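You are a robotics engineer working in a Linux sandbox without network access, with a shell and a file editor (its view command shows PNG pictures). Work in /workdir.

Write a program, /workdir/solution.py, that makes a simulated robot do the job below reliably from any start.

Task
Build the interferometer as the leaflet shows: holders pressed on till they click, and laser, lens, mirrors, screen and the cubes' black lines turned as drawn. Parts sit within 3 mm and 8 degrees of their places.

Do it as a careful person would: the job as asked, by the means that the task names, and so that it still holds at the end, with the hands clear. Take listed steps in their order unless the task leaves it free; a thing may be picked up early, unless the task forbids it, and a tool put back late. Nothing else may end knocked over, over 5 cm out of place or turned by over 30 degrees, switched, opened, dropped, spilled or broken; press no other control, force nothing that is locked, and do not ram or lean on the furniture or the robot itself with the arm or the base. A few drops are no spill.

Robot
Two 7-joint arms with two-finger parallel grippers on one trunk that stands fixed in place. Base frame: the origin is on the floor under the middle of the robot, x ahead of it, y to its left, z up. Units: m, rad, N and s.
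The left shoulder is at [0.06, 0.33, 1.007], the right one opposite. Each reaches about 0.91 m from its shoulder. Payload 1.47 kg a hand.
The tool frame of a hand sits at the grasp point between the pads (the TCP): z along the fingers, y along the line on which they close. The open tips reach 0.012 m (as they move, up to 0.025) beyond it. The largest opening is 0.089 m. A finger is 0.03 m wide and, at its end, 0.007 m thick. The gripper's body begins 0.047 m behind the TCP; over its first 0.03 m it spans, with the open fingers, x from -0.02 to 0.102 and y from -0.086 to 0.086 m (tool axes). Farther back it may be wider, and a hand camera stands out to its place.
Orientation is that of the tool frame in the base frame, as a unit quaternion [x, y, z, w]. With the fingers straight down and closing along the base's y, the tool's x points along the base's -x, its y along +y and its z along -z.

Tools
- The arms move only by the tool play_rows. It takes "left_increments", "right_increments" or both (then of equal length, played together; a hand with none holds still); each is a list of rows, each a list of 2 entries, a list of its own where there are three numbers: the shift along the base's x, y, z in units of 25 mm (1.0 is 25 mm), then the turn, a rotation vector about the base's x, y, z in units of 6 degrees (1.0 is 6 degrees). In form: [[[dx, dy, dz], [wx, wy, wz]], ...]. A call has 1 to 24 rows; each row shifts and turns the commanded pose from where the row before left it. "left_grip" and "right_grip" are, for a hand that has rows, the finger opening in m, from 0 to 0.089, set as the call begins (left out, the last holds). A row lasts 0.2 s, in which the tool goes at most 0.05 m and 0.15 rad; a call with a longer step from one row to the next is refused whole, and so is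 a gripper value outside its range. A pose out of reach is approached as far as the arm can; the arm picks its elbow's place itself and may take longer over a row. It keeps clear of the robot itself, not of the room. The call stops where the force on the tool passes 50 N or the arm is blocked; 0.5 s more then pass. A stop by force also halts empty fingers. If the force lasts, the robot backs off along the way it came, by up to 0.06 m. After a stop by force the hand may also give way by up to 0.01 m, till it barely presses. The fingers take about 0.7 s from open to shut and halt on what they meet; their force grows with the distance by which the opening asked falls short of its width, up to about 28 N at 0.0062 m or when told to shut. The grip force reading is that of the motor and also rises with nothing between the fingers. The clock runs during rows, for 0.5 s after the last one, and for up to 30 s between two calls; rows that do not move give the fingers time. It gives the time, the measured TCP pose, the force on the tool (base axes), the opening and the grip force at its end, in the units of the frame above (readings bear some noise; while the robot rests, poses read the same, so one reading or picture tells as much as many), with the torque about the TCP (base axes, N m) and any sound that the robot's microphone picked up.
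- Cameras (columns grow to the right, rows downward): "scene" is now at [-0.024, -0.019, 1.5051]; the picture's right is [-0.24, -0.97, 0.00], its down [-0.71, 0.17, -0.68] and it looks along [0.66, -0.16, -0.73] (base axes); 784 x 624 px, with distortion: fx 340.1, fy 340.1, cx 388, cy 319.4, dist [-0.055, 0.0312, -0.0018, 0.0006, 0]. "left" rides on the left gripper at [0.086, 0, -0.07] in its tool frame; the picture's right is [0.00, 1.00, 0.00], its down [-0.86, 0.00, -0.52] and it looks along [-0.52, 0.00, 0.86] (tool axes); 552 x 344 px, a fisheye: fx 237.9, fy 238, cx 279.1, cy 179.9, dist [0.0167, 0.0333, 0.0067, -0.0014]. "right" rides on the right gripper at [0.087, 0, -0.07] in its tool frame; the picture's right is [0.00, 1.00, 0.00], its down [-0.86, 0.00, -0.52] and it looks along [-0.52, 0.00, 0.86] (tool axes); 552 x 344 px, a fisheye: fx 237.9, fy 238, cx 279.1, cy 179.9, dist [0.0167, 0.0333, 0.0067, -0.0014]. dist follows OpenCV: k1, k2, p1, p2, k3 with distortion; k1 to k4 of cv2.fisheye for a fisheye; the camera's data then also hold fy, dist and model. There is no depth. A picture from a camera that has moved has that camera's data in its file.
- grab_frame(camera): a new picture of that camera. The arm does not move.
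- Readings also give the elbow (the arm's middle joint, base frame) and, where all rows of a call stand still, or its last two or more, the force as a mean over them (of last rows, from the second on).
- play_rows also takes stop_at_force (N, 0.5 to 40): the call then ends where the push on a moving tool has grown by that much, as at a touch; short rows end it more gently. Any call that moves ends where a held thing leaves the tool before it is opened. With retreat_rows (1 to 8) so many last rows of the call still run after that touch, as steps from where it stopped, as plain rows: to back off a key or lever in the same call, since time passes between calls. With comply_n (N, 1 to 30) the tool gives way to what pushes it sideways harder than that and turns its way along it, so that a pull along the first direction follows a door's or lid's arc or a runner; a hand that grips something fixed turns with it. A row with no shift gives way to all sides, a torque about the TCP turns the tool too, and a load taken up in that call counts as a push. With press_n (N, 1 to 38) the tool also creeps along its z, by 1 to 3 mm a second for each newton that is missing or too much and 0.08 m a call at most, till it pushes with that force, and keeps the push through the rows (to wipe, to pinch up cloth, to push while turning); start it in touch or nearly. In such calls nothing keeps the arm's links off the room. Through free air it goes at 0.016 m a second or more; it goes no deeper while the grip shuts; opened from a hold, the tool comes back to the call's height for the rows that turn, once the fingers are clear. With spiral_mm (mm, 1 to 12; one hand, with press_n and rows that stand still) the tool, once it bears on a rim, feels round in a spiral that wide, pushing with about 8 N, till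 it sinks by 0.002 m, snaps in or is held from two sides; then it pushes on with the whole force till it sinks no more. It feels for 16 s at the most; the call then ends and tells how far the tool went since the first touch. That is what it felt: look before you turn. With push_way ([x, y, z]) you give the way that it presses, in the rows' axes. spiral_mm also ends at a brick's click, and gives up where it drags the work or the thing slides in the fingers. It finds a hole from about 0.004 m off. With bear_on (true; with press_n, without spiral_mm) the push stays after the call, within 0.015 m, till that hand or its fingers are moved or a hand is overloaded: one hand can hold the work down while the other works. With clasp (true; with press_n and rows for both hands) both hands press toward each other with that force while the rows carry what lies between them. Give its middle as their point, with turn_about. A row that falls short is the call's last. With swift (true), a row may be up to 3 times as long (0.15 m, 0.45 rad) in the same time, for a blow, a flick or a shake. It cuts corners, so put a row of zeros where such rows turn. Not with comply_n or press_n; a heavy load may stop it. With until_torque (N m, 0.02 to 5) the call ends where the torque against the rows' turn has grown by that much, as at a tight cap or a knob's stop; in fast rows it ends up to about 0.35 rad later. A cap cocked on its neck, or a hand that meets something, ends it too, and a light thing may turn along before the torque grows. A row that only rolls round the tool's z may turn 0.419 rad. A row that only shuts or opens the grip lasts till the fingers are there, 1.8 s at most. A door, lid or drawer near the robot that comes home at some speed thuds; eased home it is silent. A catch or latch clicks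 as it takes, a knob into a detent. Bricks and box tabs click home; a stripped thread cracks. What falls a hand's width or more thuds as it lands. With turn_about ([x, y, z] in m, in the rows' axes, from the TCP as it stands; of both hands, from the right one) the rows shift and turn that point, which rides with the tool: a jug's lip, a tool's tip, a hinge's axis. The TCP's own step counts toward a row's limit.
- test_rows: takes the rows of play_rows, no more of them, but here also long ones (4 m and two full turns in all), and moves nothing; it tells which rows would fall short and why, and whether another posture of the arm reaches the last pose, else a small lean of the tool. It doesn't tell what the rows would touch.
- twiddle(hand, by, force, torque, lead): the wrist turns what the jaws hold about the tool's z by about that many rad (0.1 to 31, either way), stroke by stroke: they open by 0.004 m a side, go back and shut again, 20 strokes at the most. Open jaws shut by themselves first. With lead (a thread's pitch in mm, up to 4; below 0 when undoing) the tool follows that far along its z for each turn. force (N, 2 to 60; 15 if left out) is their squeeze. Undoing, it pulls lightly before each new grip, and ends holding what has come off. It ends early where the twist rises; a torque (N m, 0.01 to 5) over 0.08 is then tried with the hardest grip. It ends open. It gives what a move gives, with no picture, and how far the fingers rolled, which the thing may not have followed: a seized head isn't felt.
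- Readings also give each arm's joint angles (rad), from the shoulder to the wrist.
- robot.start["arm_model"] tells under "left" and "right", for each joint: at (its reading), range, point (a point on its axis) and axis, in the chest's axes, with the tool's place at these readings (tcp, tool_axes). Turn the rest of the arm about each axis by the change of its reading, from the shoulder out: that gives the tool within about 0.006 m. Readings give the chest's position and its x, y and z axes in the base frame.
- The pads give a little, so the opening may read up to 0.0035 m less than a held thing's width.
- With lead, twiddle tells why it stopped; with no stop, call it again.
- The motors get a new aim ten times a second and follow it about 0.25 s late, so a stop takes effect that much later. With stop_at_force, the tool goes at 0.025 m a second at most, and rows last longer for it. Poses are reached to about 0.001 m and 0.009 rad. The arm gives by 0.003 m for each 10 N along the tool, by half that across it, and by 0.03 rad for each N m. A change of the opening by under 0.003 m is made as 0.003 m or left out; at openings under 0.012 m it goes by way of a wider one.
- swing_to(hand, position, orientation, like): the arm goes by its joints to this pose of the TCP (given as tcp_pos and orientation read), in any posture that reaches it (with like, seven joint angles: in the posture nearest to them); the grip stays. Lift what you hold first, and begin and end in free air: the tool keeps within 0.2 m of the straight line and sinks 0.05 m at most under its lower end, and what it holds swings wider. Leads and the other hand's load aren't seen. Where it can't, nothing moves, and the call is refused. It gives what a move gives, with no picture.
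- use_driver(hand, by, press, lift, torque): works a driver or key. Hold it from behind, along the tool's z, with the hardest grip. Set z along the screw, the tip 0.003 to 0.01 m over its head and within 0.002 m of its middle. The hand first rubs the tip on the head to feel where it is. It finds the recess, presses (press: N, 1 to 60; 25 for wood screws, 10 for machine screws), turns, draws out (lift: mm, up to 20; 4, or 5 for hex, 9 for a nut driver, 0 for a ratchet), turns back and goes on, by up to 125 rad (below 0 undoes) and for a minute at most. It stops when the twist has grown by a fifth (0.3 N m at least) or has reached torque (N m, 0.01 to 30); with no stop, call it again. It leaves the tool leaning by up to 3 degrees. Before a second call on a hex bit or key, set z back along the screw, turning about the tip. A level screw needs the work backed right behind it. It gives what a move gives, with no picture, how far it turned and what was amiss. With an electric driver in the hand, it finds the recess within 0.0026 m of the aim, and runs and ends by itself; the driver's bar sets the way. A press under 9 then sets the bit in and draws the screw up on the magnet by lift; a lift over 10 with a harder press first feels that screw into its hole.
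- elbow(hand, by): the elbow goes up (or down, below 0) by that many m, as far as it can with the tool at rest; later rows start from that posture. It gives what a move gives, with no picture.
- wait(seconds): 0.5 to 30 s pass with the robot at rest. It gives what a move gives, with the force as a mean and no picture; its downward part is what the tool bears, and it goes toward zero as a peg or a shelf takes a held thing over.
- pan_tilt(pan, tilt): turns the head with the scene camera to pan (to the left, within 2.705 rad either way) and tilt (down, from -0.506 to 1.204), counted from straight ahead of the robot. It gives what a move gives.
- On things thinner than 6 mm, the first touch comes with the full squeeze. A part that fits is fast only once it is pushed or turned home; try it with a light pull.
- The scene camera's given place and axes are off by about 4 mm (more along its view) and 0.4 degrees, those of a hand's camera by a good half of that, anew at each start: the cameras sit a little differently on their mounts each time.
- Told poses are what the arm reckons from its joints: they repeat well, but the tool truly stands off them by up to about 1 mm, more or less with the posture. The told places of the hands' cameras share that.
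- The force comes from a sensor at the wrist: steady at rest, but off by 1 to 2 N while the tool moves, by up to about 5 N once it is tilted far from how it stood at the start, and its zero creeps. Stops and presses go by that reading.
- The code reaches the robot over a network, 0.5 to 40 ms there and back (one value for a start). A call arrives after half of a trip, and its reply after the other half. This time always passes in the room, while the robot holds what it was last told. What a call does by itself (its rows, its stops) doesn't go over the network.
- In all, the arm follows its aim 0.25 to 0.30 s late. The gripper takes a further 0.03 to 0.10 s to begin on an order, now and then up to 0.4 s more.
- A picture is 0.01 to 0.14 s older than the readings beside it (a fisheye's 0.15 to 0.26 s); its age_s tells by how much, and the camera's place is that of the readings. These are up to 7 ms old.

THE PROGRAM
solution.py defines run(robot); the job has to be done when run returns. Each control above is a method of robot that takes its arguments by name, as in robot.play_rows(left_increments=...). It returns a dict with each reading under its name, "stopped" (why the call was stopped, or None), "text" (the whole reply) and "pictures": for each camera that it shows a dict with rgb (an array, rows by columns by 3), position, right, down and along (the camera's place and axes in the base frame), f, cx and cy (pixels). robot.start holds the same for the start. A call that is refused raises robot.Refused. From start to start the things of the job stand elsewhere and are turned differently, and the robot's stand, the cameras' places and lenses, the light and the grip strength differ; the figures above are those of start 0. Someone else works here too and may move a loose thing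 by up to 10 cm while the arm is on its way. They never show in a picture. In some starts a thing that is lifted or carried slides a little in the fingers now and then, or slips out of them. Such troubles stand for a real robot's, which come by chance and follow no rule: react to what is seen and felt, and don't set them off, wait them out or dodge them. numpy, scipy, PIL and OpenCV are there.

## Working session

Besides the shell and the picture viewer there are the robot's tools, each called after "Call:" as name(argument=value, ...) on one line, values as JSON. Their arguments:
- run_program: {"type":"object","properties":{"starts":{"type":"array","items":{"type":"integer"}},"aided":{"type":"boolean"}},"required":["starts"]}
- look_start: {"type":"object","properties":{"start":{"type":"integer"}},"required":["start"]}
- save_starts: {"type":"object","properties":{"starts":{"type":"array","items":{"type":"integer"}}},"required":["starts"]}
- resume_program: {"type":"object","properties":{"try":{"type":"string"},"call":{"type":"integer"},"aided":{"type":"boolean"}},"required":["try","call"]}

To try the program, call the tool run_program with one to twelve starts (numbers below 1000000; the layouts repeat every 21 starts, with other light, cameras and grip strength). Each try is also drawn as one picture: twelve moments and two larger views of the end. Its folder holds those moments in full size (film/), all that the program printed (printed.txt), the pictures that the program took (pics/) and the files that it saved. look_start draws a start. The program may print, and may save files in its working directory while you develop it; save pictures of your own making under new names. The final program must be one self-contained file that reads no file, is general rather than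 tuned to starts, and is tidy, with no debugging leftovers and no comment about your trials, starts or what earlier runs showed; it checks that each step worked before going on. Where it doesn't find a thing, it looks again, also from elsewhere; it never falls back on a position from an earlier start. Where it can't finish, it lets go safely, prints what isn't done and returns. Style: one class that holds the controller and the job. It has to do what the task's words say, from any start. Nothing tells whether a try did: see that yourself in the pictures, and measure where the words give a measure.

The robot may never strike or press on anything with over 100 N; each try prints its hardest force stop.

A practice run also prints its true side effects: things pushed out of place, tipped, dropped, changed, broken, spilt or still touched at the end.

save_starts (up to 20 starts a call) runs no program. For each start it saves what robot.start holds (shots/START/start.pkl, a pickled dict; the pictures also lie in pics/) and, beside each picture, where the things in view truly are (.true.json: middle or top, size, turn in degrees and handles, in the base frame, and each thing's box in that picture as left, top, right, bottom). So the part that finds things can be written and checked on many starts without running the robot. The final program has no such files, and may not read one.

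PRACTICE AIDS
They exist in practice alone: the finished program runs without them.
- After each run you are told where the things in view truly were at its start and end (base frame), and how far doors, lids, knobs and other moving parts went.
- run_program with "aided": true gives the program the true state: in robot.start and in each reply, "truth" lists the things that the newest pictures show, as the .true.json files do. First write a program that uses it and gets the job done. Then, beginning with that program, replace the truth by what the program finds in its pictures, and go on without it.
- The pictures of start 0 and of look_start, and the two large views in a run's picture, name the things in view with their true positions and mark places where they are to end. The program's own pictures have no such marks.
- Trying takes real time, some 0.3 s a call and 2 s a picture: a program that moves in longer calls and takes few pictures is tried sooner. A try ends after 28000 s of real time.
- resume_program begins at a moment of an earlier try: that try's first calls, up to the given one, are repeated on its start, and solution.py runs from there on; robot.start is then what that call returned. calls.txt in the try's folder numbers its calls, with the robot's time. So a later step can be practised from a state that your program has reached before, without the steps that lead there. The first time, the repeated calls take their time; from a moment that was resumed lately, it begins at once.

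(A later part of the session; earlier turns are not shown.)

```bash
cd /workdir && cat dev/p1.py
```

```text
"""Builds the Mach-Zehnder interferometer of the leaflet with the right arm and its hand camera.

Poses are 4 x 4 matrices in the base frame. A part's own frame has its origin in the middle of
its foot, z up and x along its longer side. The board's frame lies in the middle of its top,
with x along the long side toward the screen's end and y toward the label.
"""
import heapq
from copy import copy
from functools import cache
from itertools import islice, takewhile
from types import SimpleNamespace as Record

import cv2
import numpy as np
from scipy.ndimage import maximum_filter
from scipy.optimize import least_squares
from scipy.spatial import ConvexHull, KDTree
from scipy.spatial.transform import Rotation

MM = 1e-3
DEG = np.pi / 180
X, Y, Z = np.eye(3)


def changed(record, **fields):
    return Record(**{**vars(record), **fields})


# ---------------------------------------------------------------- poses

def pose_of(place=(0, 0, 0), turn=(0, 0, 0)):
    """The pose at a place, turned by a rotation vector."""
    pose = np.eye(4)
    pose[:3, :3] = cv2.Rodrigues(np.array(turn, float))[0]
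    pose[:3, 3] = place
    return pose


def upright(place, yaw):
    return pose_of(place, yaw * Z)


def shifted(pose, by):
    return pose_of(by) @ pose


def turned(pose, about, turn):
    """The pose after a turn about a point, given as a rotation vector."""
    return pose_of(about, turn) @ shifted(pose, -about)


def inverse(pose):
    return np.linalg.inv(pose)


def put(pose, points):
    return points @ pose[:3, :3].T + pose[:3, 3]


def turn_of(pose):
    return Rotation.from_matrix(pose[:3, :3]).as_rotvec()


def yaw_of(pose):
    return np.arctan2(pose[1, 0] - pose[0, 1], pose[0, 0] + pose[1, 1])


def heading_of(hand):
    return np.arctan2(hand[0, 1], -hand[1, 1])


def wrap(angle, period=2 * np.pi):
    return (angle + period / 2) % period - period / 2


def norm(vectors):
    return np.linalg.norm(vectors, axis=-1)


def unit(vectors):
    return vectors / (norm(vectors)[..., None] + 1e-12)


def lattice(xs, ys=None):
    """The points of a level grid, as rows."""
    return np.array([(x, y, 0.0) for x in xs for y in (xs if ys is None else ys)])


def spread_out(places, gap):
    """The places, without those that are within a gap of an earlier one."""
    kept = []
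    while len(places):
        kept.append(places[0])
        places = places[norm(places - places[0]) > gap]
    return kept


def is_near(one, other, angle=6 * DEG, gap=4 * MM):
    change = inverse(one) @ other
    return norm(change[:3, 3]) < gap and norm(turn_of(change)) < angle


def is_standing(pose):
    return pose[2, 2] > np.cos(12 * DEG)


def hand_pose(place, heading, lean=0.0):
    """Fingers down, the camera's side toward `heading`, the tips swung that way by `lean`."""
    return upright(place, heading) @ pose_of(turn=-lean * Y) @ np.diag([1.0, -1, -1, 1])


# ---------------------------------------------------------------- shapes, in mm

# Lower and upper bounds of log(red / green), log(blue / green) and log(brightness),
# each counted from the table's own colour.
COLOURS = {
    'bench': ((-0.08, -0.12, -1), (0.08, 0.12, 0.5)),
    'black': ((-0.05, -0.30, -9), (0.60, 0.30, -0.45)),
    'dark': ((0.16, -0.25, -9), (0.55, 0.25, -0.25)),
    'metal': ((0.20, -0.30, -1.3), (0.55, 0.15, 9)),
    'white': ((0.20, -0.20, -0.5), (0.45, 0.22, 9)),
    'mirror': ((-9, -0.45, -9), (0.62, 9, 9)),
    'glass': ((0.07, -0.08, -1.3), (0.28, 0.20, 9)),
    'blue': ((-9, 0.33, -9), (0.32, 9, 9)),
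    'green': ((-9, -9, -9), (0.0, -0.25, 9)),
    'red': ((0.88, -0.8, -9), (9, 0.2, 9)),
    'orange': ((0.58, -9, -9), (1.2, -0.30, 9)),
    'brass': ((0.40, -9, -9), (0.90, -0.40, 9)),
}
BENCH_COLOUR, WHITE = np.ravel(COLOURS['bench']), np.ravel(COLOURS['white'])
FACETS = 20


def prism(colour, outline, low, high, axis=2):
    """A convex solid: its bounding planes, points on its edges and spots on its faces.

    An edge point holds place, run, the normals of both faces and whether these only stand
    for one round face. A spot holds place, normal, area and the bounds of its colour.
    """
    def point(flat, level):
        return np.roll([*flat, level], axis + 1)

    def run(a, b, one, other, soft=False):
        count = int(np.clip(norm(b - a) / 3, 1, 8))
        piece = (b - a) / count * MM
        return [[*(a * MM + (i + 0.5) * piece), *piece, *one, *other, soft] for i in range(count)]

    corners = np.array(outline, float)
    sides = np.roll(corners, -1, 0) - corners
    normals = [point(n, 0) for n in unit(sides[:, ::-1] * [1, -1])]
    up, middle, is_round = point((0, 0), 1), corners.mean(0), len(corners) > 4
    planes, edges, spots = [[*up, high * MM], [*-up, -low * MM]], [], []
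    for i, (a, side, normal) in enumerate(zip(corners, sides, normals)):
        planes.append([*normal, normal @ point(a, 0) * MM])
        edges += run(point(a, low), point(a, high), normal, normals[i - 1], is_round)
        wedge = norm(side) * (normal @ point(a - middle, 0)) / 2
        for level, out, inward in ((low, -up, 0.3), (high, up, 0.7)):
            edges += run(point(a, level), point(a + side, level), normal, out)
            for along in (0.5,) if is_round else (0.25, 0.75):
                rim, share = a + along * side, 1 if is_round else 0.5
                spots.append([*point(rim, low + inward * (high - low)) * MM, *normal,
                              share * norm(side) * (high - low) / 2])
                spots.append([*point(middle + 0.65 * (rim - middle), level) * MM, *out,
                              share * wedge])
    bounds = np.tile(np.ravel(COLOURS[colour]), (len(spots), 1))
    return Record(planes=np.resize(planes, (FACETS + 2, 4)), edges=np.array(edges),
                  spots=np.c_[spots, bounds],
                  corners=[point(a, level) * MM for a in corners for level in (low, high)])


def box(colour, x, y, z):
    return prism(colour, [(x[0], y[0]), (x[1], y[0]), (x[1], y[1]), (x[0], y[1])], *z)


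def slab(colour, length, depth, z):
    return box(colour, (-length / 2, length / 2), (-depth / 2, depth / 2), z)


def rod(colour, radius, span, axis=2, middle=(0, 0)):
    angles = (np.arange(FACETS) + 0.5) * 2 * np.pi / FACETS
    return prism(colour, middle + radius * np.c_[np.cos(angles), np.sin(angles)], *span, axis)


def shape(solids):
    edges = np.vstack([solid.edges for solid in solids])
    return Record(edges=edges, spots=np.vstack([solid.spots for solid in solids]),
                  corners=np.vstack([solid.corners for solid in solids]),
                  planes=np.array([solid.planes for solid in solids]), height=edges[:, 2].max())


def resting_poses(points, downs):
    """The poses in which a body lies on a floor, with each of some directions roughly down."""
    planes, poses = ConvexHull(points).equations, []
    gaps = -planes @ [0, 0, 0.55 * points[:, 2].max(), 1]
    for down in downs:
        *normal, offset = planes[np.argmax(planes[:, :3] @ down / gaps)]
        poses.append(pose_of(-offset * Z, Rotation.align_vectors(-Z, normal)[0].as_rotvec()))
    return poses


def handles_at(model, pose, width, exact):
    """The handle at a pose whose y is the closing line, and for an exact one, some a little askew.

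    An exact handle tells how the part sits between the pads; the others only serve to lift it.
    """
    points = model.edges[::2, :3]
    wider = points[np.abs(put(inverse(pose), points)[:, 1]) > width / 2 + MM]
    handle = Record(pose=pose, width=width, wider=wider, exact=exact)
    return [handle] + [changed(handle, pose=pose @ pose_of(turn=11 * DEG * axis), exact=False)
                       for axis in (X, -X, Z, -Z) if exact]


def kind(name, solids, ways, grips, contact, tips, sides, seat=None, sink=0, faces=None):
    """One kind of part. The first solid is its body, by whose colour it is found.

    ways: how many turns about z look alike (0: round).
    grips: the hand's heading in degrees and the width, for each way to take it upright.
    contact: the point to have between the pads then. tips: the lowest that the fingers may reach.
    sides: what may point down once it has fallen over.
    seat: the height at which it bears the next part. sink: how deep it goes into what bears it.
    faces: the point and the width for a further pinch along y.
    """
    model, body = shape(solids), solids[0].edges[:, 2]
    middle = np.array([contact[0] * MM, 0, (body.min() + body.max()) / 2])
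    grips = [(heading * DEG, width * MM) for heading, width in grips]
    places = [(upright(middle, heading), width, True) for heading, width in grips]
    for way in (0, np.pi):
        places.append((pose_of(model.height / 2 * Z, (way - np.pi / 2) * X), model.height, True))
        if faces:
            places.append((upright(np.multiply(faces[0], MM), way), faces[1] * MM, True))
    if any(solid is SHAFT for solid in solids):
        places += [(upright(z * Z, way * DEG), 12.6 * MM, False)
                   for z in (0.01, 0.028) for way in range(0, 360, 15)]
    return Record(
        name=name, **vars(model), ways=ways, colour=solids[0].spots[0, 7:], grips=grips,
        handles=[handle for place in places for handle in handles_at(model, *place)],
        contact=np.array(contact) * MM, middle=middle, tips=tips * MM, seat=seat and seat * MM,
        sink=sink * MM, rests=resting_poses(model.corners, [-Z, *sides]))


def by_ends(width):
    return [(90, width), (270, width)]


def by_sides(width):
    return [(0, width), (180, width)]


SHAFT = rod('metal', 6.3, (0, 48))
HOLDER = kind(
    'holder', [rod('black', 12.5, (3, 43)), rod('metal', 15.5, (0, 4.5)),
               rod('metal', 9.6, (42, 43.15)), rod('black', 6.3, (42, 43.3))],
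    0, [(heading, 25) for heading in range(0, 360, 15)], (0, 0, 25), 7, [X, Z], seat=12, sink=7.5)
LENS = kind(
    'lens post', [rod('dark', 16.75, (-6, 6), 1, (64, 0)), SHAFT,
                  rod('glass', 11, (-6.15, 6.15), 1, (64, 0))],
    2, by_ends(33.5), (0, 0, 64), 48, [Y, -Y, X], sink=31, faces=((0, 0, 64), 12))
CRADLE = kind(
    'laser cradle', [slab('dark', 58, 26, (46, 57)), SHAFT],
    2, by_ends(58) + by_sides(26), (0, 0, 51), 36, [Y, -Y, X, Z], seat=50.5, sink=31)
CLIP = kind(
    'screen clip', [slab('green', 58, 13, (46, 60.5)), SHAFT],
    2, by_ends(58), (0, 0, 53), 36, [Y, -Y, Z], seat=50.5, sink=31, faces=((0, 0, 53), 13))
MOUNT = kind(
    'kinematic mount', [slab('dark', 40, 16, (46, 59)), box('dark', (-15, 15), (8, 15), (46, 76)),
                        rod('brass', 5.3, (18.5, 25), 1, (70, -9)),
                        rod('brass', 5.3, (18.5, 25), 1, (53, 9)), SHAFT],
    1, by_ends(40), (0, 0, 52), 36, [Y, -Y, X, -X], seat=50.5, sink=31, faces=((6, 8.5, 53), 33))
STAGE = kind(
    'cube table', [slab('blue', 33, 33, (46, 56)), SHAFT],
    4, by_ends(33) + by_sides(33), (0, 0, 51), 36, [Y, -Y, X, -X, Z], seat=50.5, sink=31)
CUBE = kind(
    'beam splitter cube',
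    [slab('glass', 24.6, 24.6, (0, 25)),
     prism('dark', [(-10.7, -12.3), (12.3, 10.7), (10.7, 12.3), (-12.3, -10.7)], 24, 25.15)],
    2, by_ends(25) + by_sides(25), (0, 0, 17), 8.5, [Y, -Y, X, -X, Z], sink=5.5)
LASER = kind(
    'laser', [slab('red', 50, 18, (0, 25)), rod('brass', 6, (24, 35), 0, (0, 13.5)),
              prism('brass', [(-8, -6), (16, 0), (-8, 6)], 24, 25.15)],
    1, by_sides(18) + by_ends(60.4), (5.1, 0, 17), 9, [Y, -Y, -X, Z], sink=6.5)
SCREEN = kind(
    'screen', [slab('white', 50, 5, (0, 50))], 2, by_ends(50), (0, 0, 32), 15, [Y, -Y], sink=10)
MIRROR = kind(
    'mirror slide', [slab('orange', 32, 8, (0, 36)), rod('mirror', 12.5, (-4.15, -3), 1, (18, 0))],
    1, by_ends(32), (0, -8, 24), 12, [Y, -Y, X, -X], sink=8.5)

# The racks' places, each with its piece of the plate, in the frame of the part that stands there.
POST_SOCKET = shape([slab('white', 30, 82, (-5, 0)), rod('white', 12.5, (0, 23))])
SLIDE_SOCKET = shape([slab('white', 56, 66, (-5, 0)), slab('white', 39, 15, (0, 8.5))])
SCREEN_SOCKET = shape([slab('white', 56, 66, (-5, 0)), slab('white', 58, 12, (0, 11))])

# The leaflet: the studs on the board, and picture by picture what goes on which, with its turn.
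STUDS = {
    'screen': (112.5, 75), 'second cube': (112.5, 0), 'far mirror': (37.5, 0),
    'near mirror': (112.5, -75), 'first cube': (37.5, -75), 'lens': (-37.5, -75),
    'laser': (-112.5, -75),
}
PICTURES = [
    [(HOLDER, stud, 0) for stud in STUDS],
    [(LENS, 'lens', 90), (CRADLE, 'laser', 0), (CLIP, 'screen', 0)],
    [(STAGE, 'second cube', 0), (STAGE, 'first cube', 0),
     (MOUNT, 'far mirror', 45), (MOUNT, 'near mirror', -135)],
    [(CUBE, 'second cube', 0), (CUBE, 'first cube', 0), (LASER, 'laser', 0), (SCREEN, 'screen', 0)],
    [(MIRROR, 'far mirror', 45), (MIRROR, 'near mirror', -135)],
]
STEPS = [Record(picture=number, stud=stud, kind=model, turn=turn * DEG)
         for number, entries in enumerate(PICTURES) for model, stud, turn in entries]
KINDS = [STAGE, CLIP, LASER, MIRROR, CUBE, CRADLE, MOUNT, HOLDER, LENS, SCREEN]
POSTS = [LENS, CRADLE, CLIP, STAGE, MOUNT]
RACKED = POSTS + [SCREEN, MIRROR]
SOCKETS = {SCREEN.name: SCREEN_SOCKET, MIRROR.name: SLIDE_SOCKET,
           **{post.name: POST_SOCKET for post in POSTS}}
RACK_FLOOR = 5 * MM

BOARD_SIZE = np.array([300, 229]) * MM
BOARD_THICKNESS = 17.3 * MM
BENCH_HEIGHT = 0.74
BEAMS = [('laser', 'near mirror'), ('near mirror', 'screen'), ('first cube', 'far mirror'),
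         ('far mirror', 'second cube')]
BEAM_POINTS = np.array([(*point, 0) for start, end in BEAMS
                        for point in np.linspace(STUDS[start], STUDS[end], 25)]) * MM
GRID = lattice(np.arange(-162.5, 163, 25) * MM, np.arange(-125, 126, 25) * MM)
DOTS = GRID[(np.abs(GRID[:, :2]) < BOARD_SIZE / 2).all(1)]
NO_DOTS = GRID[(np.abs(GRID[:, :2]) > BOARD_SIZE / 2).any(1)]


# ---------------------------------------------------------------- the hand

CAMERA = np.array([87, 0, -70]) * MM
BODY_BOXES = np.array([[(-22, -56, -77), (22, 56, -47)], [(-42, -60, -170), (42, 60, -77)],
                       [(68, -18, -100), (104, 18, -60)], [(42, -9, -130), (80, 9, -85)],
                       [(-45, -45, -290), (45, 45, -170)]]) * MM


def tip_length(opening):
    """How far the fingers reach past the TCP."""
    return np.interp(opening / MM, [20, 33, 58, 75, 89], [25, 24.5, 21, 16.5, 12]) * MM


def finger_boxes(opening):
    """The fingers, from their tips up, as boxes (lowest corner, highest corner) in the tool frame."""
    gap, tip, boxes = opening / 2 / MM, tip_length(opening) / MM, []
    for start, end, thick in ((0, 6, 8), (6, 13, 10), (13, 26, 13), (26, 40, 17), (40, 50, 28),
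                              (50, 60, 39), (60, 95, 50)):
        boxes.append([(-15, gap, tip - end), (15, gap + thick, tip - start)])
        boxes.append([(-15, -gap - thick, tip - end), (15, -gap, tip - start)])
    return np.array(boxes) * MM


def corners_of(boxes):
    """The corners of a box or of several, as rows."""
    return boxes[..., list(np.ndindex(2, 2, 2)), [0, 1, 2]].reshape(-1, 3)
< truncated lines 353-361 >
...s, planes[..., 3] + normals @ pose[:3, 3]])


# ---------------------------------------------------------------- pictures

LIKE = 0.27  # the least likeness at which a part counts as seen


def bench_colour(image):
    """The table's colour in a picture, under any colour cast: the greenest of the dull colours."""
    pixels = image[::2, ::2].reshape(-1, 3)
    red, green, blue = pixels.T
    dull = (green > 40) & (green < 1.7 * red) & (blue > 0.66 * green) & (blue < 1.05 * green)
    greenness = dull * green / (red + 1)
    return np.percentile(pixels[greenness >= 0.9 * np.percentile(greenness, 96)], 60, axis=0)


def make_view(picture, hand, opening, mount_error):
    """A hand camera picture, made ready for measuring."""
    told = pose_of(picture['position'])
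    told[:3, :3] = Rotation.from_matrix(
        np.c_[picture['right'], picture['down'], picture['along']]).as_matrix()
    image = cv2.GaussianBlur(picture['rgb'].astype(np.float32), (0, 0), 0.7)
    logs = np.log((image + 6) / (bench_colour(image) + 6)).astype(np.float32)
    soft = np.log(image + 20)
    gx, gy = (cv2.Sobel(soft, cv2.CV_32F, i, 1 - i) / 8 for i in (1, 0))
    grain = np.dstack([(gx * gx - gy * gy).sum(2), (2 * gx * gy).sum(2)])
    grain /= maximum_filter((gx * gx + gy * gy).sum(2), 3)[..., None] + 0.05 ** 2
    boxes = finger_boxes(opening)
    view = Record(
        told=told, pose=told @ mount_error, hand=hand, image=image, grain=grain,
        tint=np.dstack([logs[..., 0] - logs[..., 1], logs[..., 2] - logs[..., 1], logs.mean(2)]),
        focal=np.array([picture['f'], picture['fy']]), bend=picture['dist'],
        centre=np.array([picture['cx'], picture['cy']]), colour_weight=1.0,
        fingers=moved_planes(hand, np.array(
            [np.c_[np.r_[np.eye(3), -np.eye(3)], np.r_[high, -low]] for low, high in boxes])))
    rows, columns = np.indices(image.shape[:2])
    view.open = np.float32(in_frame(view, np.dstack([columns, rows])))
    for corners in boxes:
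        pixels = project(view, put(hand, corners_of(corners)))
        cv2.fillConvexPoly(view.open, cv2.convexHull(np.int32(pixels)), 0)
    return view


def project(view, points):
    local = (points - view.pose[:3, 3]) @ view.pose[:3, :3]
    radius = norm(local[..., :2]) + 1e-12
    angle = np.arctan2(radius, local[..., 2])
    angle = angle * np.polyval([*view.bend[::-1], 1], angle * angle)
    return local[..., :2] * (angle / radius)[..., None] * view.focal + view.centre


def in_frame(view, pixels):
    """Within the picture, the fisheye's circle, and above the strip that the hand covers."""
    height, width = view.image.shape[:2]
    return ((pixels > 3).all(-1) & (pixels[..., 0] < width - 4) & (pixels[..., 1] < 0.92 * height)
            & (norm(pixels - view.centre) < 0.49 * width))


def sample(image, pixels):
    flat = pixels.reshape(len(pixels), -1, 2).astype(np.float32)
    values = cv2.remap(image, flat, None, cv2.INTER_LINEAR)
    return values.reshape(pixels.shape[:-1] + image.shape[2:])


def has_colour(tint, bounds):
    bounds, inside = np.float32(bounds), 0.5
    for i, softness in enumerate((0.08, 0.1, 0.3)):
        margin = np.minimum(tint[..., i] - bounds[..., i], bounds[..., i + 3] - tint[..., i])
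        inside = np.minimum(inside, margin / softness)
    return np.maximum(inside + 0.5, 0)


def hidden(points, eye, blinds):
    """Which points are hidden from the eye by groups of convex solids, given by their planes."""
    result = np.zeros(len(points), bool)
    for planes in blinds:
        normals = planes[..., :3].transpose(1, 0, 2)
        depth = normals @ points.T
        rate = (normals @ eye)[..., None] - depth + 1e-12
        reach = (planes[..., 3].T[..., None] - 0.05 * MM - depth) / rate
        result |= (np.where(rate < 0, reach, 0).max(0) < np.where(rate > 0, reach, 1).min(0)).any(0)
    return result


def aimed(view, things, place, level=0.0):
    """The view, knowing what may hide a place: fingers, things, and all that is below a level."""
    eye = view.pose[:3, 3]
    sight = eye + np.linspace(0, 1, 20)[:, None] * (place - eye)
    blinds = [moved_planes(thing.pose, thing.kind.planes) for thing in things
              if norm(sight - middle_of(thing)).min() < 0.065]
    return changed(view, blinds=[view.fingers, np.array([[[0, 0, 1, level]]])] + blinds)


def middle_of(thing):
    return put(thing.pose, thing.kind.height / 2 * Z)


def showing(model, pose, view):
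    """The edge points and spots that an aimed view shows of a part, and their share of all."""
    eye = put(inverse(pose), view.pose[:3, 3])
    edges, spots = model.edges, model.spots.copy()
    one, other = (((eye - edges[:, :3]) * edges[:, i:i + 3]).sum(1) > 0 for i in (6, 9))
    edges = edges[np.where(edges[:, 12] > 0, one != other, one | other)]
    spots[:, 6] *= (unit(eye - spots[:, :3]) * spots[:, 3:6]).sum(1)
    rows = np.vstack([edges, spots[spots[:, 6] > 0]])
    is_edge = np.arange(len(rows)) < len(edges)
    facing, points = ~hidden(rows[:, :3], eye, [model.planes]), put(pose, rows[:, :3])
    shown = (facing & in_frame(view, project(view, points))
             & ~hidden(points, view.pose[:3, 3], view.blinds))
    return rows[shown & is_edge], rows[shown & ~is_edge], shown[facing & is_edge].mean()


def outline(view, pose, edges):
    """Edge points as pixels, the edges' normals there, and weights for their length."""
    pixels = project(view, put(pose, edges[:, :3]))
    run = project(view, put(pose, edges[:, :3] + edges[:, 3:6])) - pixels
    return pixels, unit(run)[:, ::-1] * [-1, 1], np.minimum(norm(run) / 4, 1)


def likeness(model, pose, views, shifts=np.zeros((1, 3))):
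    """How well edges and colours agree with a part at a pose, for each of some small shifts.

    It runs from 0 to nearly 1, and is 0 where too little of the part would show.
    """
    def swept(rows):
        points = put(pose, rows[:, :3])
        pixels = project(view, points)
        slopes = (project(view, points[:, None] + MM * np.eye(3)) - pixels[:, None]) / MM
        return pixels[:, None] + shifts @ slopes

    scores = []
    for view in views:
        edges, spots, share = showing(model, pose, view)
        if share < 0.25 or len(spots) < 3:
            continue
        _, normals, lengths = outline(view, pose, edges)
        (nx, ny), grain, areas = normals.T, sample(view.grain, swept(edges)), np.sqrt(spots[:, 6])
        edge = lengths * (nx * nx - ny * ny) @ grain[..., 0] + lengths * 2 * nx * ny @ grain[..., 1]
        colour = areas @ has_colour(sample(view.tint, swept(spots)), spots[:, None, 7:])
        scores.append(np.sqrt(np.maximum(edge, 0) / lengths.sum())
                      * (colour / areas.sum()) ** view.colour_weight)
    return np.mean(scores, 0) if scores else np.zeros(len(shifts))


def best_match(model, poses, views, reach):
    """The score and pose of the best match among the poses, each shifted by up to `reach`."""
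    step = norm(put(poses[0], model.contact) - views[0].pose[:3, 3]) / 170
    shifts = lattice(np.arange(-np.ceil(reach / step), np.ceil(reach / step) + 1) * step)
    scores = np.array([likeness(model, pose, views, shifts) for pose in poses])
    i, j = np.unravel_index(scores.argmax(), scores.shape)
    return scores[i, j], shifted(poses[i], shifts[j])


def find_edges(view, pixels, normals, reach):
    """The offset of the nearest clear edge along each normal, and a weight for it."""
    offsets = np.arange(-reach - 0.75, reach + 0.8, 0.25)
    values = sample(view.image, pixels[:, None] + offsets[:, None] * normals[:, None])
    slope, offsets = norm(values[:, 4:] - values[:, :-4]), offsets[3:-3]
    before, here, after = slope[:, :-2], slope[:, 1:-1], slope[:, 2:]
    peaks = (here > before) & (here >= after)
    index = (peaks * np.sqrt(here) * np.exp(-(offsets / reach) ** 2)).argmax(1)
    at = np.arange(len(index)), index
    a, b, c = before[at], here[at], after[at]
    fine = np.clip(0.125 * (a - c) / np.minimum(a - 2 * b + c, -1e-6), -0.25, 0.25)
    return offsets[index] + fine, peaks[at] * np.minimum(b / (4 + 0.08 * values.mean((1, 2))), 1)


def fit_part(model, pose, views, spread, axes=np.eye(3), expected=None):
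    """Draws a part's pose onto the edges in some views.

    spread tells by how many mm and degrees, along and about the axes (columns) through the part's
    contact point, it may differ from the expected pose.
    """
    expected = pose if expected is None else expected
    pivot = pose_of(put(expected, model.contact))
    pivot[:3, :3] = axes
    scale = np.array(spread) * np.repeat([MM, DEG], 3)

    def posed(change):
        return pivot @ pose_of(*np.split(change * scale, 2)) @ inverse(pivot) @ expected

    start = inverse(pivot) @ pose @ inverse(expected) @ pivot
    change = np.r_[start[:3, 3], turn_of(start)] / scale
    for reach in (3, 2.5, 2, 2, 1.5, 1.5):
        rows = [np.zeros((1, 8))]
        for view in views:
            edges = showing(model, posed(change), view)[0]
            if len(edges) < 12:
                continue
            pixels, normals, lengths = outline(view, posed(change), edges)
            offsets, clarity = find_edges(view, pixels, normals, reach)
            moved = project(view, np.array([put(posed(change + nudge), edges[:, :3])
                                            for nudge in 0.01 * np.eye(6)]))
            rows.append(np.c_[((moved - pixels) * normals).sum(2).T / 0.01, offsets,
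                              clarity * lengths])
        rows = np.vstack(rows)
        slopes, offsets, weights, step = rows[:, :6], rows[:, 6], rows[:, 7], np.zeros(6)
        for _ in range(4):
            trust = weights / (1 + ((offsets - slopes @ step) / (0.4 * reach)) ** 2) / 0.8 ** 2
            step = np.linalg.solve(slopes.T * trust @ slopes + np.eye(6),
                                   slopes.T @ (trust * offsets) - change)
        change = change + step
    return posed(change)


# ---------------------------------------------------------------- the board

def search_board(view, level, yaws):
    """A rough pose of the board, from its pale plate and its red beams seen from above."""
    cell, half = 4 * MM, 52
    xs, ys = np.arange(0.25, 1.15, cell), np.arange(-0.9, 0.45, cell)
    pixels = project(view, np.stack(np.broadcast_arrays(xs[:, None], ys, level), -1))
    tint = sample(view.tint, pixels) * in_frame(view, pixels)[..., None]
    plate = has_colour(tint, WHITE)
    beams = np.clip(tint[..., 0] - 0.42, 0, 0.2) * 5 * (cv2.blur(plate, (7, 7)) > 0.4)
    seen = cv2.GaussianBlur(np.dstack([plate, beams]).astype(np.float32), (0, 0), 1)
    best = -1, None
    for yaw in yaws:
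        def cells(points):
            flat = put(upright((0, 0, 0), yaw), np.c_[points, np.zeros(len(points))])
            return np.int32((flat[:, 1::-1] / cell + half) * 16)

        sketch = np.zeros((2, 2 * half + 1, 2 * half + 1), np.float32)
        corners = np.array([(-1, -1), (1, -1), (1, 1), (-1, 1)]) * BOARD_SIZE / 2
        cv2.fillConvexPoly(sketch[0], cells(corners), 1, shift=4)
        for ends in BEAMS:
            cv2.polylines(sketch[1], [cells(np.array([STUDS[e] for e in ends]) * MM)], False, 3,
                          shift=4)
        scores = cv2.matchTemplate(seen, np.dstack(sketch), cv2.TM_CCOEFF_NORMED)
        i, j = np.unravel_index(scores.argmax(), scores.shape)
        if scores[i, j] > best[0]:
            best = scores[i, j], upright((xs[i + half], ys[j + half], level), yaw)
    return best[1]


def find_dots(view, board, reach, dots=DOTS):
    """Those dots of the board's grid that show clean, and their pixels."""
    patch = lattice(np.arange(-9, 9.1, 0.6) * MM)
    radius, grey = norm(patch), view.image.mean(2)
    ring = (radius > 4.6 * MM) & (radius < 7 * MM)
    places = dots.copy()
    for limit in (reach, 5 * MM, 4.4 * MM):
        values = sample(grey, project(view, put(board, places[:, None] + patch)))
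        ground = np.median(values[:, ring], axis=1) + 1e-3
        ink = np.clip(0.9 - values / ground[:, None], 0, 1) * (radius < limit)
        places += ink @ patch / (ink.sum(1)[:, None] + 1e-6)
    pixels = project(view, put(board, places))
    clean = ((values[:, ring].std(1) < 0.065 * ground) & (ink.max(1) > 0.12) & (ground > 30)
             & in_frame(view, pixels))
    return dots[clean], pixels[clean]


def is_off_by_rows(view, board):
    """Whether the board's rim or its red beams show that a pose is off by whole rows of dots."""
    pixels = project(view, put(board, DOTS))
    bare = has_colour(sample(view.tint, pixels), BENCH_COLOUR) * sample(view.open, pixels)
    dots, pixels = find_dots(view, board, 5 * MM, NO_DOTS)
    if (bare > 0.5).sum() > 4 or (norm(project(view, put(board, dots)) - pixels) < 1).sum() > 2:
        return True
    shifts = lattice(np.arange(-4, 5) * 25 * MM)[:, None, None]
    across = np.array([0, 1, -1])[:, None] * (X - Y) * 6 * MM
    pixels = project(view, put(board, shifts + BEAM_POINTS[:, None] + across))
    red = sample(view.tint, pixels)[..., 0]
    line = np.clip((red[..., 0] - red[..., 1:].max(2)) / 0.2, 0, 1) * (red.min(2) > 0.2)
    scores = (line * sample(view.open, pixels).min(2)).sum(1)
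    return scores.max() > 1.2 * scores[len(scores) // 2] + 16


def fit_board(view, board, reaches=(7 * MM, 5 * MM)):
    """The board's pose in a view from a near guess, or None where its marks don't bear that out."""
    scale = np.array([8 * MM, 8 * MM, 3 * MM, 0.4 * DEG, 0.4 * DEG, 3 * DEG])
    for reach in reaches:
        dots, pixels = find_dots(view, board, reach)
        if len(dots) < 10:
            return None

        def misfit(change):
            trial = board @ pose_of(*np.split(change * scale, 2))
            return np.r_[(project(view, put(trial, dots)) - pixels).ravel() / 0.15, change]

        fit = least_squares(misfit, np.zeros(6), loss='soft_l1')
        board = board @ pose_of(*np.split(fit.x * scale, 2))
    close = norm(project(view, put(board, dots)) - pixels) < 0.6
    return None if close.sum() < max(10, 0.7 * len(dots)) or is_off_by_rows(view, board) else board


def fit_mount(views, board, felt_height=None):
    """The hand camera's true offset from its told place, and the board's pose, from views of it."""
    def unpack(guess):
        return (pose_of(guess[:3] * MM, guess[3:6] * DEG),
                board @ upright(guess[6:9] * MM, guess[9] * DEG))

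    def misfit(guess):
        error, level_board = unpack(guess)
        terms = [guess[:3] / 2.5, guess[3:6] / 0.25]
        if felt_height is not None:
            terms.append([(level_board[2, 3] - felt_height) / (0.3 * MM)])
        for view in views:
            gap = inverse(view.told @ error) @ level_board @ inverse(view.board) @ view.pose
            far = max(1, (view.pose[2, 3] - board[2, 3]) / 0.25) ** 2
            terms += [gap[:3, 3] / (0.5 * MM * far), turn_of(gap) / (0.1 * DEG * far)]
        return np.concatenate(terms)

    return unpack(least_squares(misfit, np.zeros(10)).x)
```

```bash
cd /workdir && sed -n 350,364p dev/p1.py; cat dev/p2.py dev/p2b.py
```

```text
def corners_of(boxes):
    """The corners of a box or of several, as rows."""
    return boxes[..., list(np.ndindex(2, 2, 2)), [0, 1, 2]].reshape(-1, 3)


def hand_boxes(opening):
    return np.vstack([finger_boxes(opening), BODY_BOXES])


def moved_planes(pose, planes):
    normals = planes[..., :3] @ pose[:3, :3].T
    return np.dstack([normals, planes[..., 3] + normals @ pose[:3, 3]])


# ---------------------------------------------------------------- pictures


# ---------------------------------------------------------------- things on the table

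# How many mm and degrees a part may be off, along and about x, y and z.
RESTING, SEATED = (6, 6, 0.5, 0.3, 0.3, 8), (0.7, 0.7, 3, 0.5, 0.5, 8)
LEANING, GRIPPED = (4, 4, 4, 5, 5, 5), (0.7, 0.3, 0.7, 0.3, 0.7, 1)
QUARTER_TURNS = Rotation.create_group('O').as_rotvec()
WORKSPACE = np.stack(np.broadcast_arrays(
    np.arange(0.38, 1.06, 3 * MM)[:, None], np.arange(-0.85, 0.35, 3 * MM), 0.0), -1)


def colour_map(views, bounds, level):
    """How well the views agree on a colour, over the workspace at a level."""
    points = WORKSPACE + level * Z
    total, count = np.zeros((2,) + points.shape[:-1])
    for view in views:
        pixels = project(view, points)
        clear = sample(view.open, pixels)
        total += clear * has_colour(sample(view.tint, pixels), bounds)
        count += clear
    return total / np.maximum(count, min(len(views), 2))


def large_patches(mask):
    """The places of the workspace that lie in large connected patches of a mask."""
    _, labels, stats, _ = cv2.connectedComponentsWithStats(np.uint8(mask))
    return np.float32(WORKSPACE[(labels > 0) & (stats[labels, cv2.CC_STAT_AREA] > 600)][:, :2])


def bench_outline(views, level):
    top = colour_map(views, BENCH_COLOUR, level)
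    return cv2.convexHull(large_patches(cv2.blur(top, (3, 3)) > 0.5))


def leaflet_points(views, board, level):
    """Points on the leaflet, which leans back from the long white edge behind the board."""
    behind = put(inverse(board), WORKSPACE)[..., 1] > BOARD_SIZE[1] / 2 + 0.03
    paper = large_patches(behind & (colour_map(views, WHITE, level) > 0.4))
    if not len(paper):
        return np.zeros((0, 3))
    corners = cv2.approxPolyDP(cv2.convexHull(paper), 0.008, True)[:, 0]
    sides, back = np.roll(corners, -1, 0) - corners, board[:3, 1]
    front = np.argmax(np.abs(sides @ board[:2, 0]) - 2 * (corners + sides / 2) @ back[:2])
    edge = corners[front] + np.linspace(-0.03, 1.03, 50)[:, None] * sides[front]
    rise = np.arange(0, 0.3, 0.01)[:, None, None] * (Z + 0.25 * back)
    return (np.c_[edge, np.full(len(edge), level)] + rise).reshape(-1, 3)


def colour_peaks(views, bounds, level):
    """Places on a level where a patch of a colour shows, the clearest first."""
    match = cv2.GaussianBlur(colour_map(views, bounds, level), (0, 0), 1.3)
    peaks = match > np.maximum(0.3, 0.6 * maximum_filter(match, 7))
    return spread_out(WORKSPACE[peaks][np.argsort(-match[peaks])] + level * Z, 0.018)


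def colour_clouds(views, bounds, floor):
    """The places over a floor that lie amid a patch of a colour in all views, the clearest first."""
    levels = floor + np.arange(4, 110, 8) * MM
    match = np.array([cv2.GaussianBlur(colour_map(views, bounds, z), (0, 0), 3) for z in levels])
    amid = match > np.maximum(0.15, 0.88 * maximum_filter(match.max(0), 11))
    return (WORKSPACE + levels[:, None, None, None] * Z)[amid][np.argsort(-match[amid])]


def spun(model, pose, angles):
    """A part's pose, turned about the vertical by each of some angles in degrees."""
    return [turned(pose, put(pose, model.middle), angle * DEG * Z) for angle in angles]


def locate(model, pose, views, things, reach, swing, spread=RESTING):
    """The score and pose of the best match within `reach` and `swing` degrees of a pose."""
    rim = pose[2, 3] + model.sink if model in RACKED and is_standing(pose) else 0.0
    views = [aimed(view, things, put(pose, model.middle), rim) for view in views]
    if abs(pose[2, 2]) > 0.99:
        swing = min(swing, 180 / model.ways) if model.ways else 0
    poses = spun(model, pose, np.arange(-swing, swing + 1, 10))
    score, pose = best_match(model, poses, views, reach)
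    if score < 0.2:
        return score, pose
    pose = best_match(model, spun(model, pose, (-5, -2.5, 0, 2.5, 5)), views, 2 * MM)[1]
    pose = fit_part(model, pose, views, spread)
    return likeness(model, pose, views)[0], pose


def locate_seated(model, seat, views, things):
    """The score and pose of a part with its foot at a seat. The screen may lean in its slot."""
    matches = [locate(model, seat @ pose_of(turn=lean * DEG * X), views, things, 0.002, 20, SEATED)
               for lean in ((0, 3.5, -3.5, 7, -7) if model is SCREEN else [0])]
    return max(matches, key=lambda match: match[0] - 50 * norm((match[1] - seat)[:2, 3]))


def locate_held(model, taken, width, view, caution):
    """The pose of a part between the pads: as it was taken, unless it has clearly slid or swung.

    It goes by the edges clear of the pads, and little by colour, as the faces glare so close up.
    """
    pivot, across, matches = put(taken, model.contact), view.hand[:3, 1], [(LIKE, taken)]
    aside = np.abs(put(inverse(view.hand) @ taken, model.edges[:, :3])[:, 1])
    model = changed(model, edges=model.edges[np.abs(aside - width / 2) > 1.2 * MM])
    view = changed(view, colour_weight=0.25)
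    ahead, shifts = unit(np.cross(across, Z)), np.arange(-2, 2, 0.5)[:, None] * MM * Z
    for slide, swing, _ in lattice(np.arange(0, 37, 4) * MM, np.arange(-16, 17, 4) * DEG):
        pose = shifted(turned(taken, pivot, swing * across), -slide * Z)
        if slide or swing:
            pose = shifted(pose, shifts[likeness(model, pose, [view], shifts).argmax()])
        pose = fit_part(model, pose, [view], GRIPPED, np.c_[ahead, across, np.cross(ahead, across)])
        doubt = caution * (0.08 * bool(slide or swing) + 2 * slide + 1.2 * abs(swing))
        matches.append((likeness(model, pose, [view])[0] - doubt, pose))
    return best_of(matches)[1]


def rough_likeness(model, places, turns, views, blur):
    """The likeness for many places of a part's middle and turns of it, whatever may hide it."""
    def mean(which, values, weights):
        return (np.bincount(which, values * weights, len(places))
                / (np.bincount(which, weights, len(places)) + 1e-6))

    def pixels_of(which, points):
        arms = np.einsum('nij,nj->ni', matrices[which], points - model.middle)
        return project(view, places[which] + arms)

    def values_at(image, pixels):
        columns, rows = np.clip(pixels + 0.5, 0, np.array(image.shape[1::-1]) - 1).astype(int).T
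        return image[rows, columns]

    edges, spots, matrices, total = model.edges[::3], model.spots[::2], turns.as_matrix(), 0
    for view in views:
        sight = unit(turns.inv().apply(view.pose[:3, 3] - places))
        one, other = sight @ edges[:, 6:9].T > 0, sight @ edges[:, 9:12].T > 0
        which, shown = np.nonzero(np.where(edges[:, 12] > 0, one != other, one | other))
        pixels = pixels_of(which, edges[shown, :3])
        run = pixels_of(which, edges[shown, :3] + edges[shown, 3:6]) - pixels
        (x, y), grain = unit(run).T, values_at(cv2.GaussianBlur(view.grain, (0, 0), blur), pixels)
        edge = mean(which, (y * y - x * x) * grain[:, 0] - 2 * x * y * grain[:, 1], norm(run))
        areas = sight @ spots[:, 3:6].T * spots[:, 6]
        which, shown = np.nonzero(areas > 0)
        colour = has_colour(values_at(view.tint, pixels_of(which, spots[shown, :3])), spots[shown, 7:])
        total += np.sqrt(np.maximum(edge, 0.01)) * mean(which, colour, np.sqrt(areas[areas > 0]))
    return total


def guess_poses(model, places, floor, views, chance):
    """Likely poses of a part that may lie anyhow over a floor, with its middle near some places.

    Of many guesses, the better ones are varied and compared again, ever more finely.
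    """
    def over_floor(places, turns):
        depths = (turns.as_matrix()[:, 2] @ (model.middle - model.corners).T).max(1)
        return np.c_[places[:, :2], np.maximum(places[:, 2], floor + depths - MM)]

    count = 6000
    rests = Rotation.from_matrix(chance.choice(model.rests, count)[:, :3, :3])
    leans = chance.normal(size=(count, 3)) * chance.choice([0, 10, 30], (count, 1)) * DEG
    spins = chance.uniform(0, 2 * np.pi, (count, 1)) * Z
    turns = Rotation.from_rotvec(spins) * Rotation.from_rotvec(leans) * rests
    places = over_floor(chance.choice(places, count), turns)
    scores = rough_likeness(model, places, turns, views, 4)
    for count, blur in ((240, 3.5), (120, 3), (80, 2.5), (60, 2), (40, 1.5), (30, 1), (20, 0.7)):
        best = np.repeat(np.argsort(-scores)[:count], 24)
        change = chance.normal(size=(len(best), 6)) * blur
        change[::24] = 0
        turns = Rotation.from_rotvec(change[:, 3:] * 2.5 * DEG) * turns[best]
        places = over_floor(places[best] + change[:, :3] * MM, turns)
        scores = rough_likeness(model, places, turns, views, blur)
        best = scores.reshape(count, 24).argmax(1) + 24 * np.arange(count)
        places, turns, scores = places[best], turns[best], scores[best]
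    return [pose_of(*guess) @ pose_of(-model.middle) for guess in zip(places, turns.as_rotvec())]


def locate_anyhow(model, places, floor, views, things, chance):
    """The pose of the best match near some places, for a part that may lie anyhow."""
    def flips(pose):
        return [pose @ turned(np.eye(4), model.middle, turn) for turn in QUARTER_TURNS]

    def merit(pose):
        length = sum(outline(view, pose, showing(model, pose, view)[0])[2].sum() for view in sights)
        return likeness(model, pose, sights)[0] * length ** 0.3 * (1 + 0.003 * pose[2, 2])

    def is_possible(pose):
        return put(pose, model.corners)[:, 2].min() > floor - 6 * MM

    sights, guesses = [aimed(view, things, places.mean(0)) for view in views], []
    for _ in range(3):
        guesses += guess_poses(model, places, floor, views, chance)
        pose = max((fit_part(model, guess, sights, LEANING) for guess in guesses), key=merit)
        places, guesses = [put(pose, model.middle)], list(filter(is_possible, flips(pose)))
        if likeness(model, pose, sights)[0] < 0.7 * LIKE:
            break
    return max(guesses, key=merit, default=pose)


def credit(model, pose, views, things):
    """A match's likeness, lessened where much of it would be hidden or inside other things.

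    The screen is so plain that it resembles many a thing, and has to match all the better.
    """
    sights = [aimed(view, things, put(pose, model.middle)) for view in views]
    shown = np.mean([showing(model, pose, view)[2] for view in sights])
    spots = model.spots[model.spots[:, 2] >= model.sink * is_standing(pose)]
    core, inside = put(pose, spots[:, :3] - 2 * MM * spots[:, 3:6]), False
    for thing in things:
        planes = moved_planes(thing.pose, thing.kind.planes)
        inside |= (planes[..., :3] @ core.T < planes[..., 3:]).all(1).any(0)
    score = likeness(model, pose, sights)[0] ** (2.5 if model is SCREEN else 1)
    return score * min(1, shown / 0.6) * max(0, 1 - 5 * np.mean(inside))


def best_of(matches):
    return max(matches, key=lambda match: match[0], default=(0, None))


def masked(view, bench, things):
    """The view, with some things and all that is beyond the table's points counted as covered."""
    mask, pixels = np.zeros_like(view.open), project(view, bench)
    patches = [(pixels[norm(pixels - view.centre) < 400], 1)]
    for pixels, value in patches + [(project(view, points_of([thing])), 0) for thing in things]:
        if len(pixels):
            cv2.fillConvexPoly(mask, cv2.convexHull(np.int32(pixels)), value)
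    return changed(view, open=view.open * mask)


def search_parts(model, views, floor, things, allowed):
    """What looks like a kind of part standing on a floor at allowed places, the best first."""
    def free(place, others):
        return allowed(place) and all(
            norm((place - other.pose[:3, 3])[:2]) > 0.028 for other in others)

    def hindrance(view):
        around = project(view, peak + 0.025 * np.array([0 * X, X, Y, -X, -Y]))
        return norm(view.pose[:3, 3] - peak) / (sample(view.open, around).mean() ** 2 + 0.01)

    found = []
    for peak in colour_peaks(views, model.colour, floor + model.contact[2]):
        if free(peak, things):
            best = sorted(views, key=hindrance)[:3]
            score, pose = locate(model, upright((*peak[:2], floor), 0), best, things, 0.014, 180)
            found.append(Record(kind=model, pose=pose, score=score, step=None))
    kept = []
    for part in sorted(found, key=lambda part: -part.score):
        if part.score > LIKE and free(part.pose[:3, 3], things + kept):
            kept.append(part)
    return kept


def points_of(things):
    return np.vstack([np.zeros((0, 3))] + [put(t.pose, t.kind.edges[:, :3]) for t in things])


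def settled(part):
    """A part's pose, made quite upright if it stands."""
    if not is_standing(part.pose):
        return part.pose
    contact = part.kind.contact
    return upright(put(part.pose, contact), yaw_of(part.pose)) @ pose_of(-contact)


# ---------------------------------------------------------------- the arm

UPPER_ARM, FOREARM, FOREARM_SLANT = 0.2977, 0.3512, 12.75 * DEG
WRIST_BACK, WRIST_ASIDE, FULL_STRETCH = 0.2468, 0.076, 0.64
PAD_SPOTS = lattice(np.arange(-14, 15) * MM, np.r_[1:6, 6:17:2] * MM).T[:2]
LEANS = np.array([hand_pose(0 * Z, 0, lean * DEG) for lean in range(0, 360, 6)])


def posture(shoulder, hand):
    """With the elbow up: the wrist's distance from the shoulder, its bend and its roll."""
    fingers = hand[:3, 2]
    flange = hand[:3, 3] - WRIST_BACK * fingers - shoulder
    forearm = unit(flange * [1, 1, 0])
    for _ in range(4):
        aside = unit(forearm - (forearm @ fingers) * fingers)
        wrist = flange - WRIST_ASIDE * aside
        stretch, line = norm(wrist), unit(wrist)
        dip = FOREARM_SLANT + np.arccos(min(
            (stretch ** 2 + FOREARM ** 2 - UPPER_ARM ** 2) / (2 * stretch * FOREARM), 1))
        forearm = np.cos(dip) * line + np.sin(dip) * unit(line[2] * line - Z)
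    bend = np.arccos(forearm @ fingers) * np.sign(aside[:2] @ flange[:2])
    return stretch, bend, np.arctan2(aside @ hand[:3, 1], aside @ hand[:3, 0])


def strain(shoulder, hand):
    """How awkward a pose is for the arm: 0 is easy, infinite is out of the question."""
    stretch, bend, roll = posture(shoulder, hand)
    if stretch > FULL_STRETCH or bend < 10 * DEG or abs(roll) > 160 * DEG:
        return np.inf
    return (max(0, stretch - 0.620) / 0.01 + max(0, 28 - bend / DEG) / 6
            + (abs(roll) / np.pi) ** 2)


def clearance(hand, opening, points):
    """The least gap between the hand and some points, as it comes straight down to a pose."""
    points = points[(norm(points - hand[:3, 3]) < 0.3) & (points[:, 2] > hand[2, 3] - 0.045)]
    boxes = hand_boxes(opening)
    local = put(inverse(hand), np.vstack([points - drop * Z for drop in (0, 0.012, 0.03, 0.055)]))
    local = local[(np.abs(local - [0.03, 0, -0.14]) < [0.09, 0.11, 0.18]).all(1)]
    beyond = np.abs(local[:, None] - boxes.mean(1)) - (boxes[:, 1] - boxes[:, 0]) / 2
    return norm(np.maximum(beyond, 0)).min(initial=1.0)


def by_cost(options, *tolls):
    """The options that can be afforded, the cheapest first, with some tolls added to their cost.

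    A toll is a function of an option, and is only worked out where it matters.
    """
    queue = sorted((option.cost, i, 0) for i, option in enumerate(options))
    while queue and queue[0][0] < np.inf:
        cost, i, paid = heapq.heappop(queue)
        if paid < len(tolls):
            heapq.heappush(queue, (cost + tolls[paid](options[i]), i, paid + 1))
        else:
            yield changed(options[i], cost=cost)


def holds_at(hand, width, cost):
    """The holds with the hand at a pose in a part's frame: opening amply, or just enough."""
    return [Record(hand=hand, width=width, opening=width + play, cost=cost + more, stopover=None)
            for play, more in ((14 * MM, 0), (7 * MM, 3)) if width + play < 0.089]


def grasps(model):
    """The holds on a standing part, with the pads on its contact point."""
    holds = []
    for lean in np.arange(0, 46, 2.5) * DEG:
        past = (model.contact[2] - model.tips - 15 * MM * np.sin(lean)) / np.cos(lean)
        for heading, width in model.grips:
            hand = hand_pose(model.contact, heading, lean) @ pose_of((past - tip_length(width)) * Z)
            holds += holds_at(hand, width, lean / (8 * DEG))
    return holds


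def pad_places(handle, hand, rests):
    """Shifts a hand at a part's handle so that the pads cover that, and nothing wider.

    rests tells for each pose of the part how far below the handle the fingers may reach. Gives
    poses of the hand in the part's frame, each with how far within the pads the handle then is:
    the best of all, the best with the fingers kept high, and that with them kept to either side.
    """
    (x, past), width = PAD_SPOTS, handle.width
    margins, low = np.minimum(15 * MM - np.abs(x), past) - 0.01 * np.abs(x), False
    for pose, depth in rests:
        aside, across, along = -(pose @ hand)[2, :3]
        reach = x * aside + past * along + 15 * MM * abs(aside)
        margins[reach + (width / 2 + 7 * MM) * abs(across) > min(depth, 17 * MM)] = 0
        low |= reach > 5 * MM
    wider = put(inverse(hand), handle.wider)[..., None]
    margins[((np.abs(wider[:, 0] - x) < 17.5 * MM) & (wider[:, 2] < past + 2.5 * MM)).any(0)] = 0
    best = {np.argmax(margins * choice) for choice in (1, ~low, x > 9 * MM, x < -9 * MM)}
    return [(hand @ pose_of((x[i], 0, past[i] - tip_length(width))), margins[i])
            for i in best if margins[i] > 0]


def pinches(model, poses, floor_under, exact):
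    """The holds with which the hand comes from above at each of some poses of a part."""
    holds, ups = [], np.array(poses)[:, 2]
    for handle in (handle for handle in model.handles if handle.exact or not exact):
        places = (poses @ handle.pose)[:, :3, 3]
        rests = list(zip(poses, places[:, 2] - floor_under(places) - 0.3 * MM))
        doubt = 30 * norm(handle.pose[:3, 3] - model.middle) + 2 * (not handle.exact)
        for hand in handle.pose @ LEANS:
            _, across, along, _ = (ups @ hand).T
            if along.max() < -0.4 and np.abs(across).max() < 0.72:
                cost = doubt + 6 * sum(1 + along + np.abs(across))
                for pose, margin in pad_places(handle, hand, rests):
                    holds += holds_at(pose, handle.width, cost + 6 * MM / margin)
    return holds


def touches(part):
    """The holds, of no width, in which the tips of the shut fingers rest on top of a part."""
    spots = put(part.pose, part.kind.spots[part.kind.spots[:, 3:6] @ part.pose[2, :3] > 0.55, :3])
    spots = spots[spots[:, 2] > spots[:, 2].max() - 3 * MM]
    middle, holds = put(part.pose, part.kind.middle), []
    for spot in spread_out(spots[np.argsort(norm(spots - middle))], 0.015):
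        for heading, lean, _ in lattice(range(0, 360, 15), range(-18, 67, 6)) * DEG:
            hand = hand_pose(spot, heading, lean) @ pose_of((15 * MM * np.sign(lean), 0, -tip_length(0)))
            holds.append(Record(hand=inverse(part.pose) @ hand, width=0, opening=MM,
                                cost=3 * abs(lean) + 50 * norm(spot - middle)))
    return holds


def one_of_each_turn(holds, field):
    """The holds, without those in which a pose is turned as in an earlier one."""
    turns = []
    for hold in holds:
        turn = getattr(hold, field)[:3, :3]
        if not any(np.allclose(turn, other) for other in turns):
            turns.append(turn)
            yield hold


def within_reach(shoulder, hand):
    """The pose, drawn toward the shoulder if it is too far out."""
    inward = unit((shoulder - hand[:3, 3] + WRIST_BACK * hand[:3, 2]) * [1, 1, 0])
    return shifted(hand, 1.1 * max(0, posture(shoulder, hand)[0] - FULL_STRETCH) * inward)


def path_between(start, goal, shoulder, stride, sweep=0.13):
    """Poses in short steps from one to another, turning about z the way that the wrist allows."""
    ahead = np.arctan2(*((start + goal)[:3, 3] / 2 - shoulder)[1::-1])
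    spin = wrap(heading_of(goal) - ahead) - wrap(heading_of(start) - ahead)
    tilt, shift = turn_of(upright(0 * Z, -spin) @ goal @ inverse(start)), (goal - start)[:3, 3]
    count = int(np.ceil(max(norm(shift) / stride, (np.hypot(spin, norm(tilt))
                                                   + abs(tilt[2])) / sweep, 1e-6)))
    return [upright(start[:3, 3] + share * shift, share * spin) @ pose_of(turn=share * tilt)
            @ shifted(start, -start[:3, 3]) for share in np.arange(1, count + 1) / count]


def row_between(start, goal):
    return [((goal - start)[:3, 3] / 0.025).round(6).tolist(),
            (turn_of(goal @ inverse(start)) / (6 * DEG)).round(6).tolist()]
```

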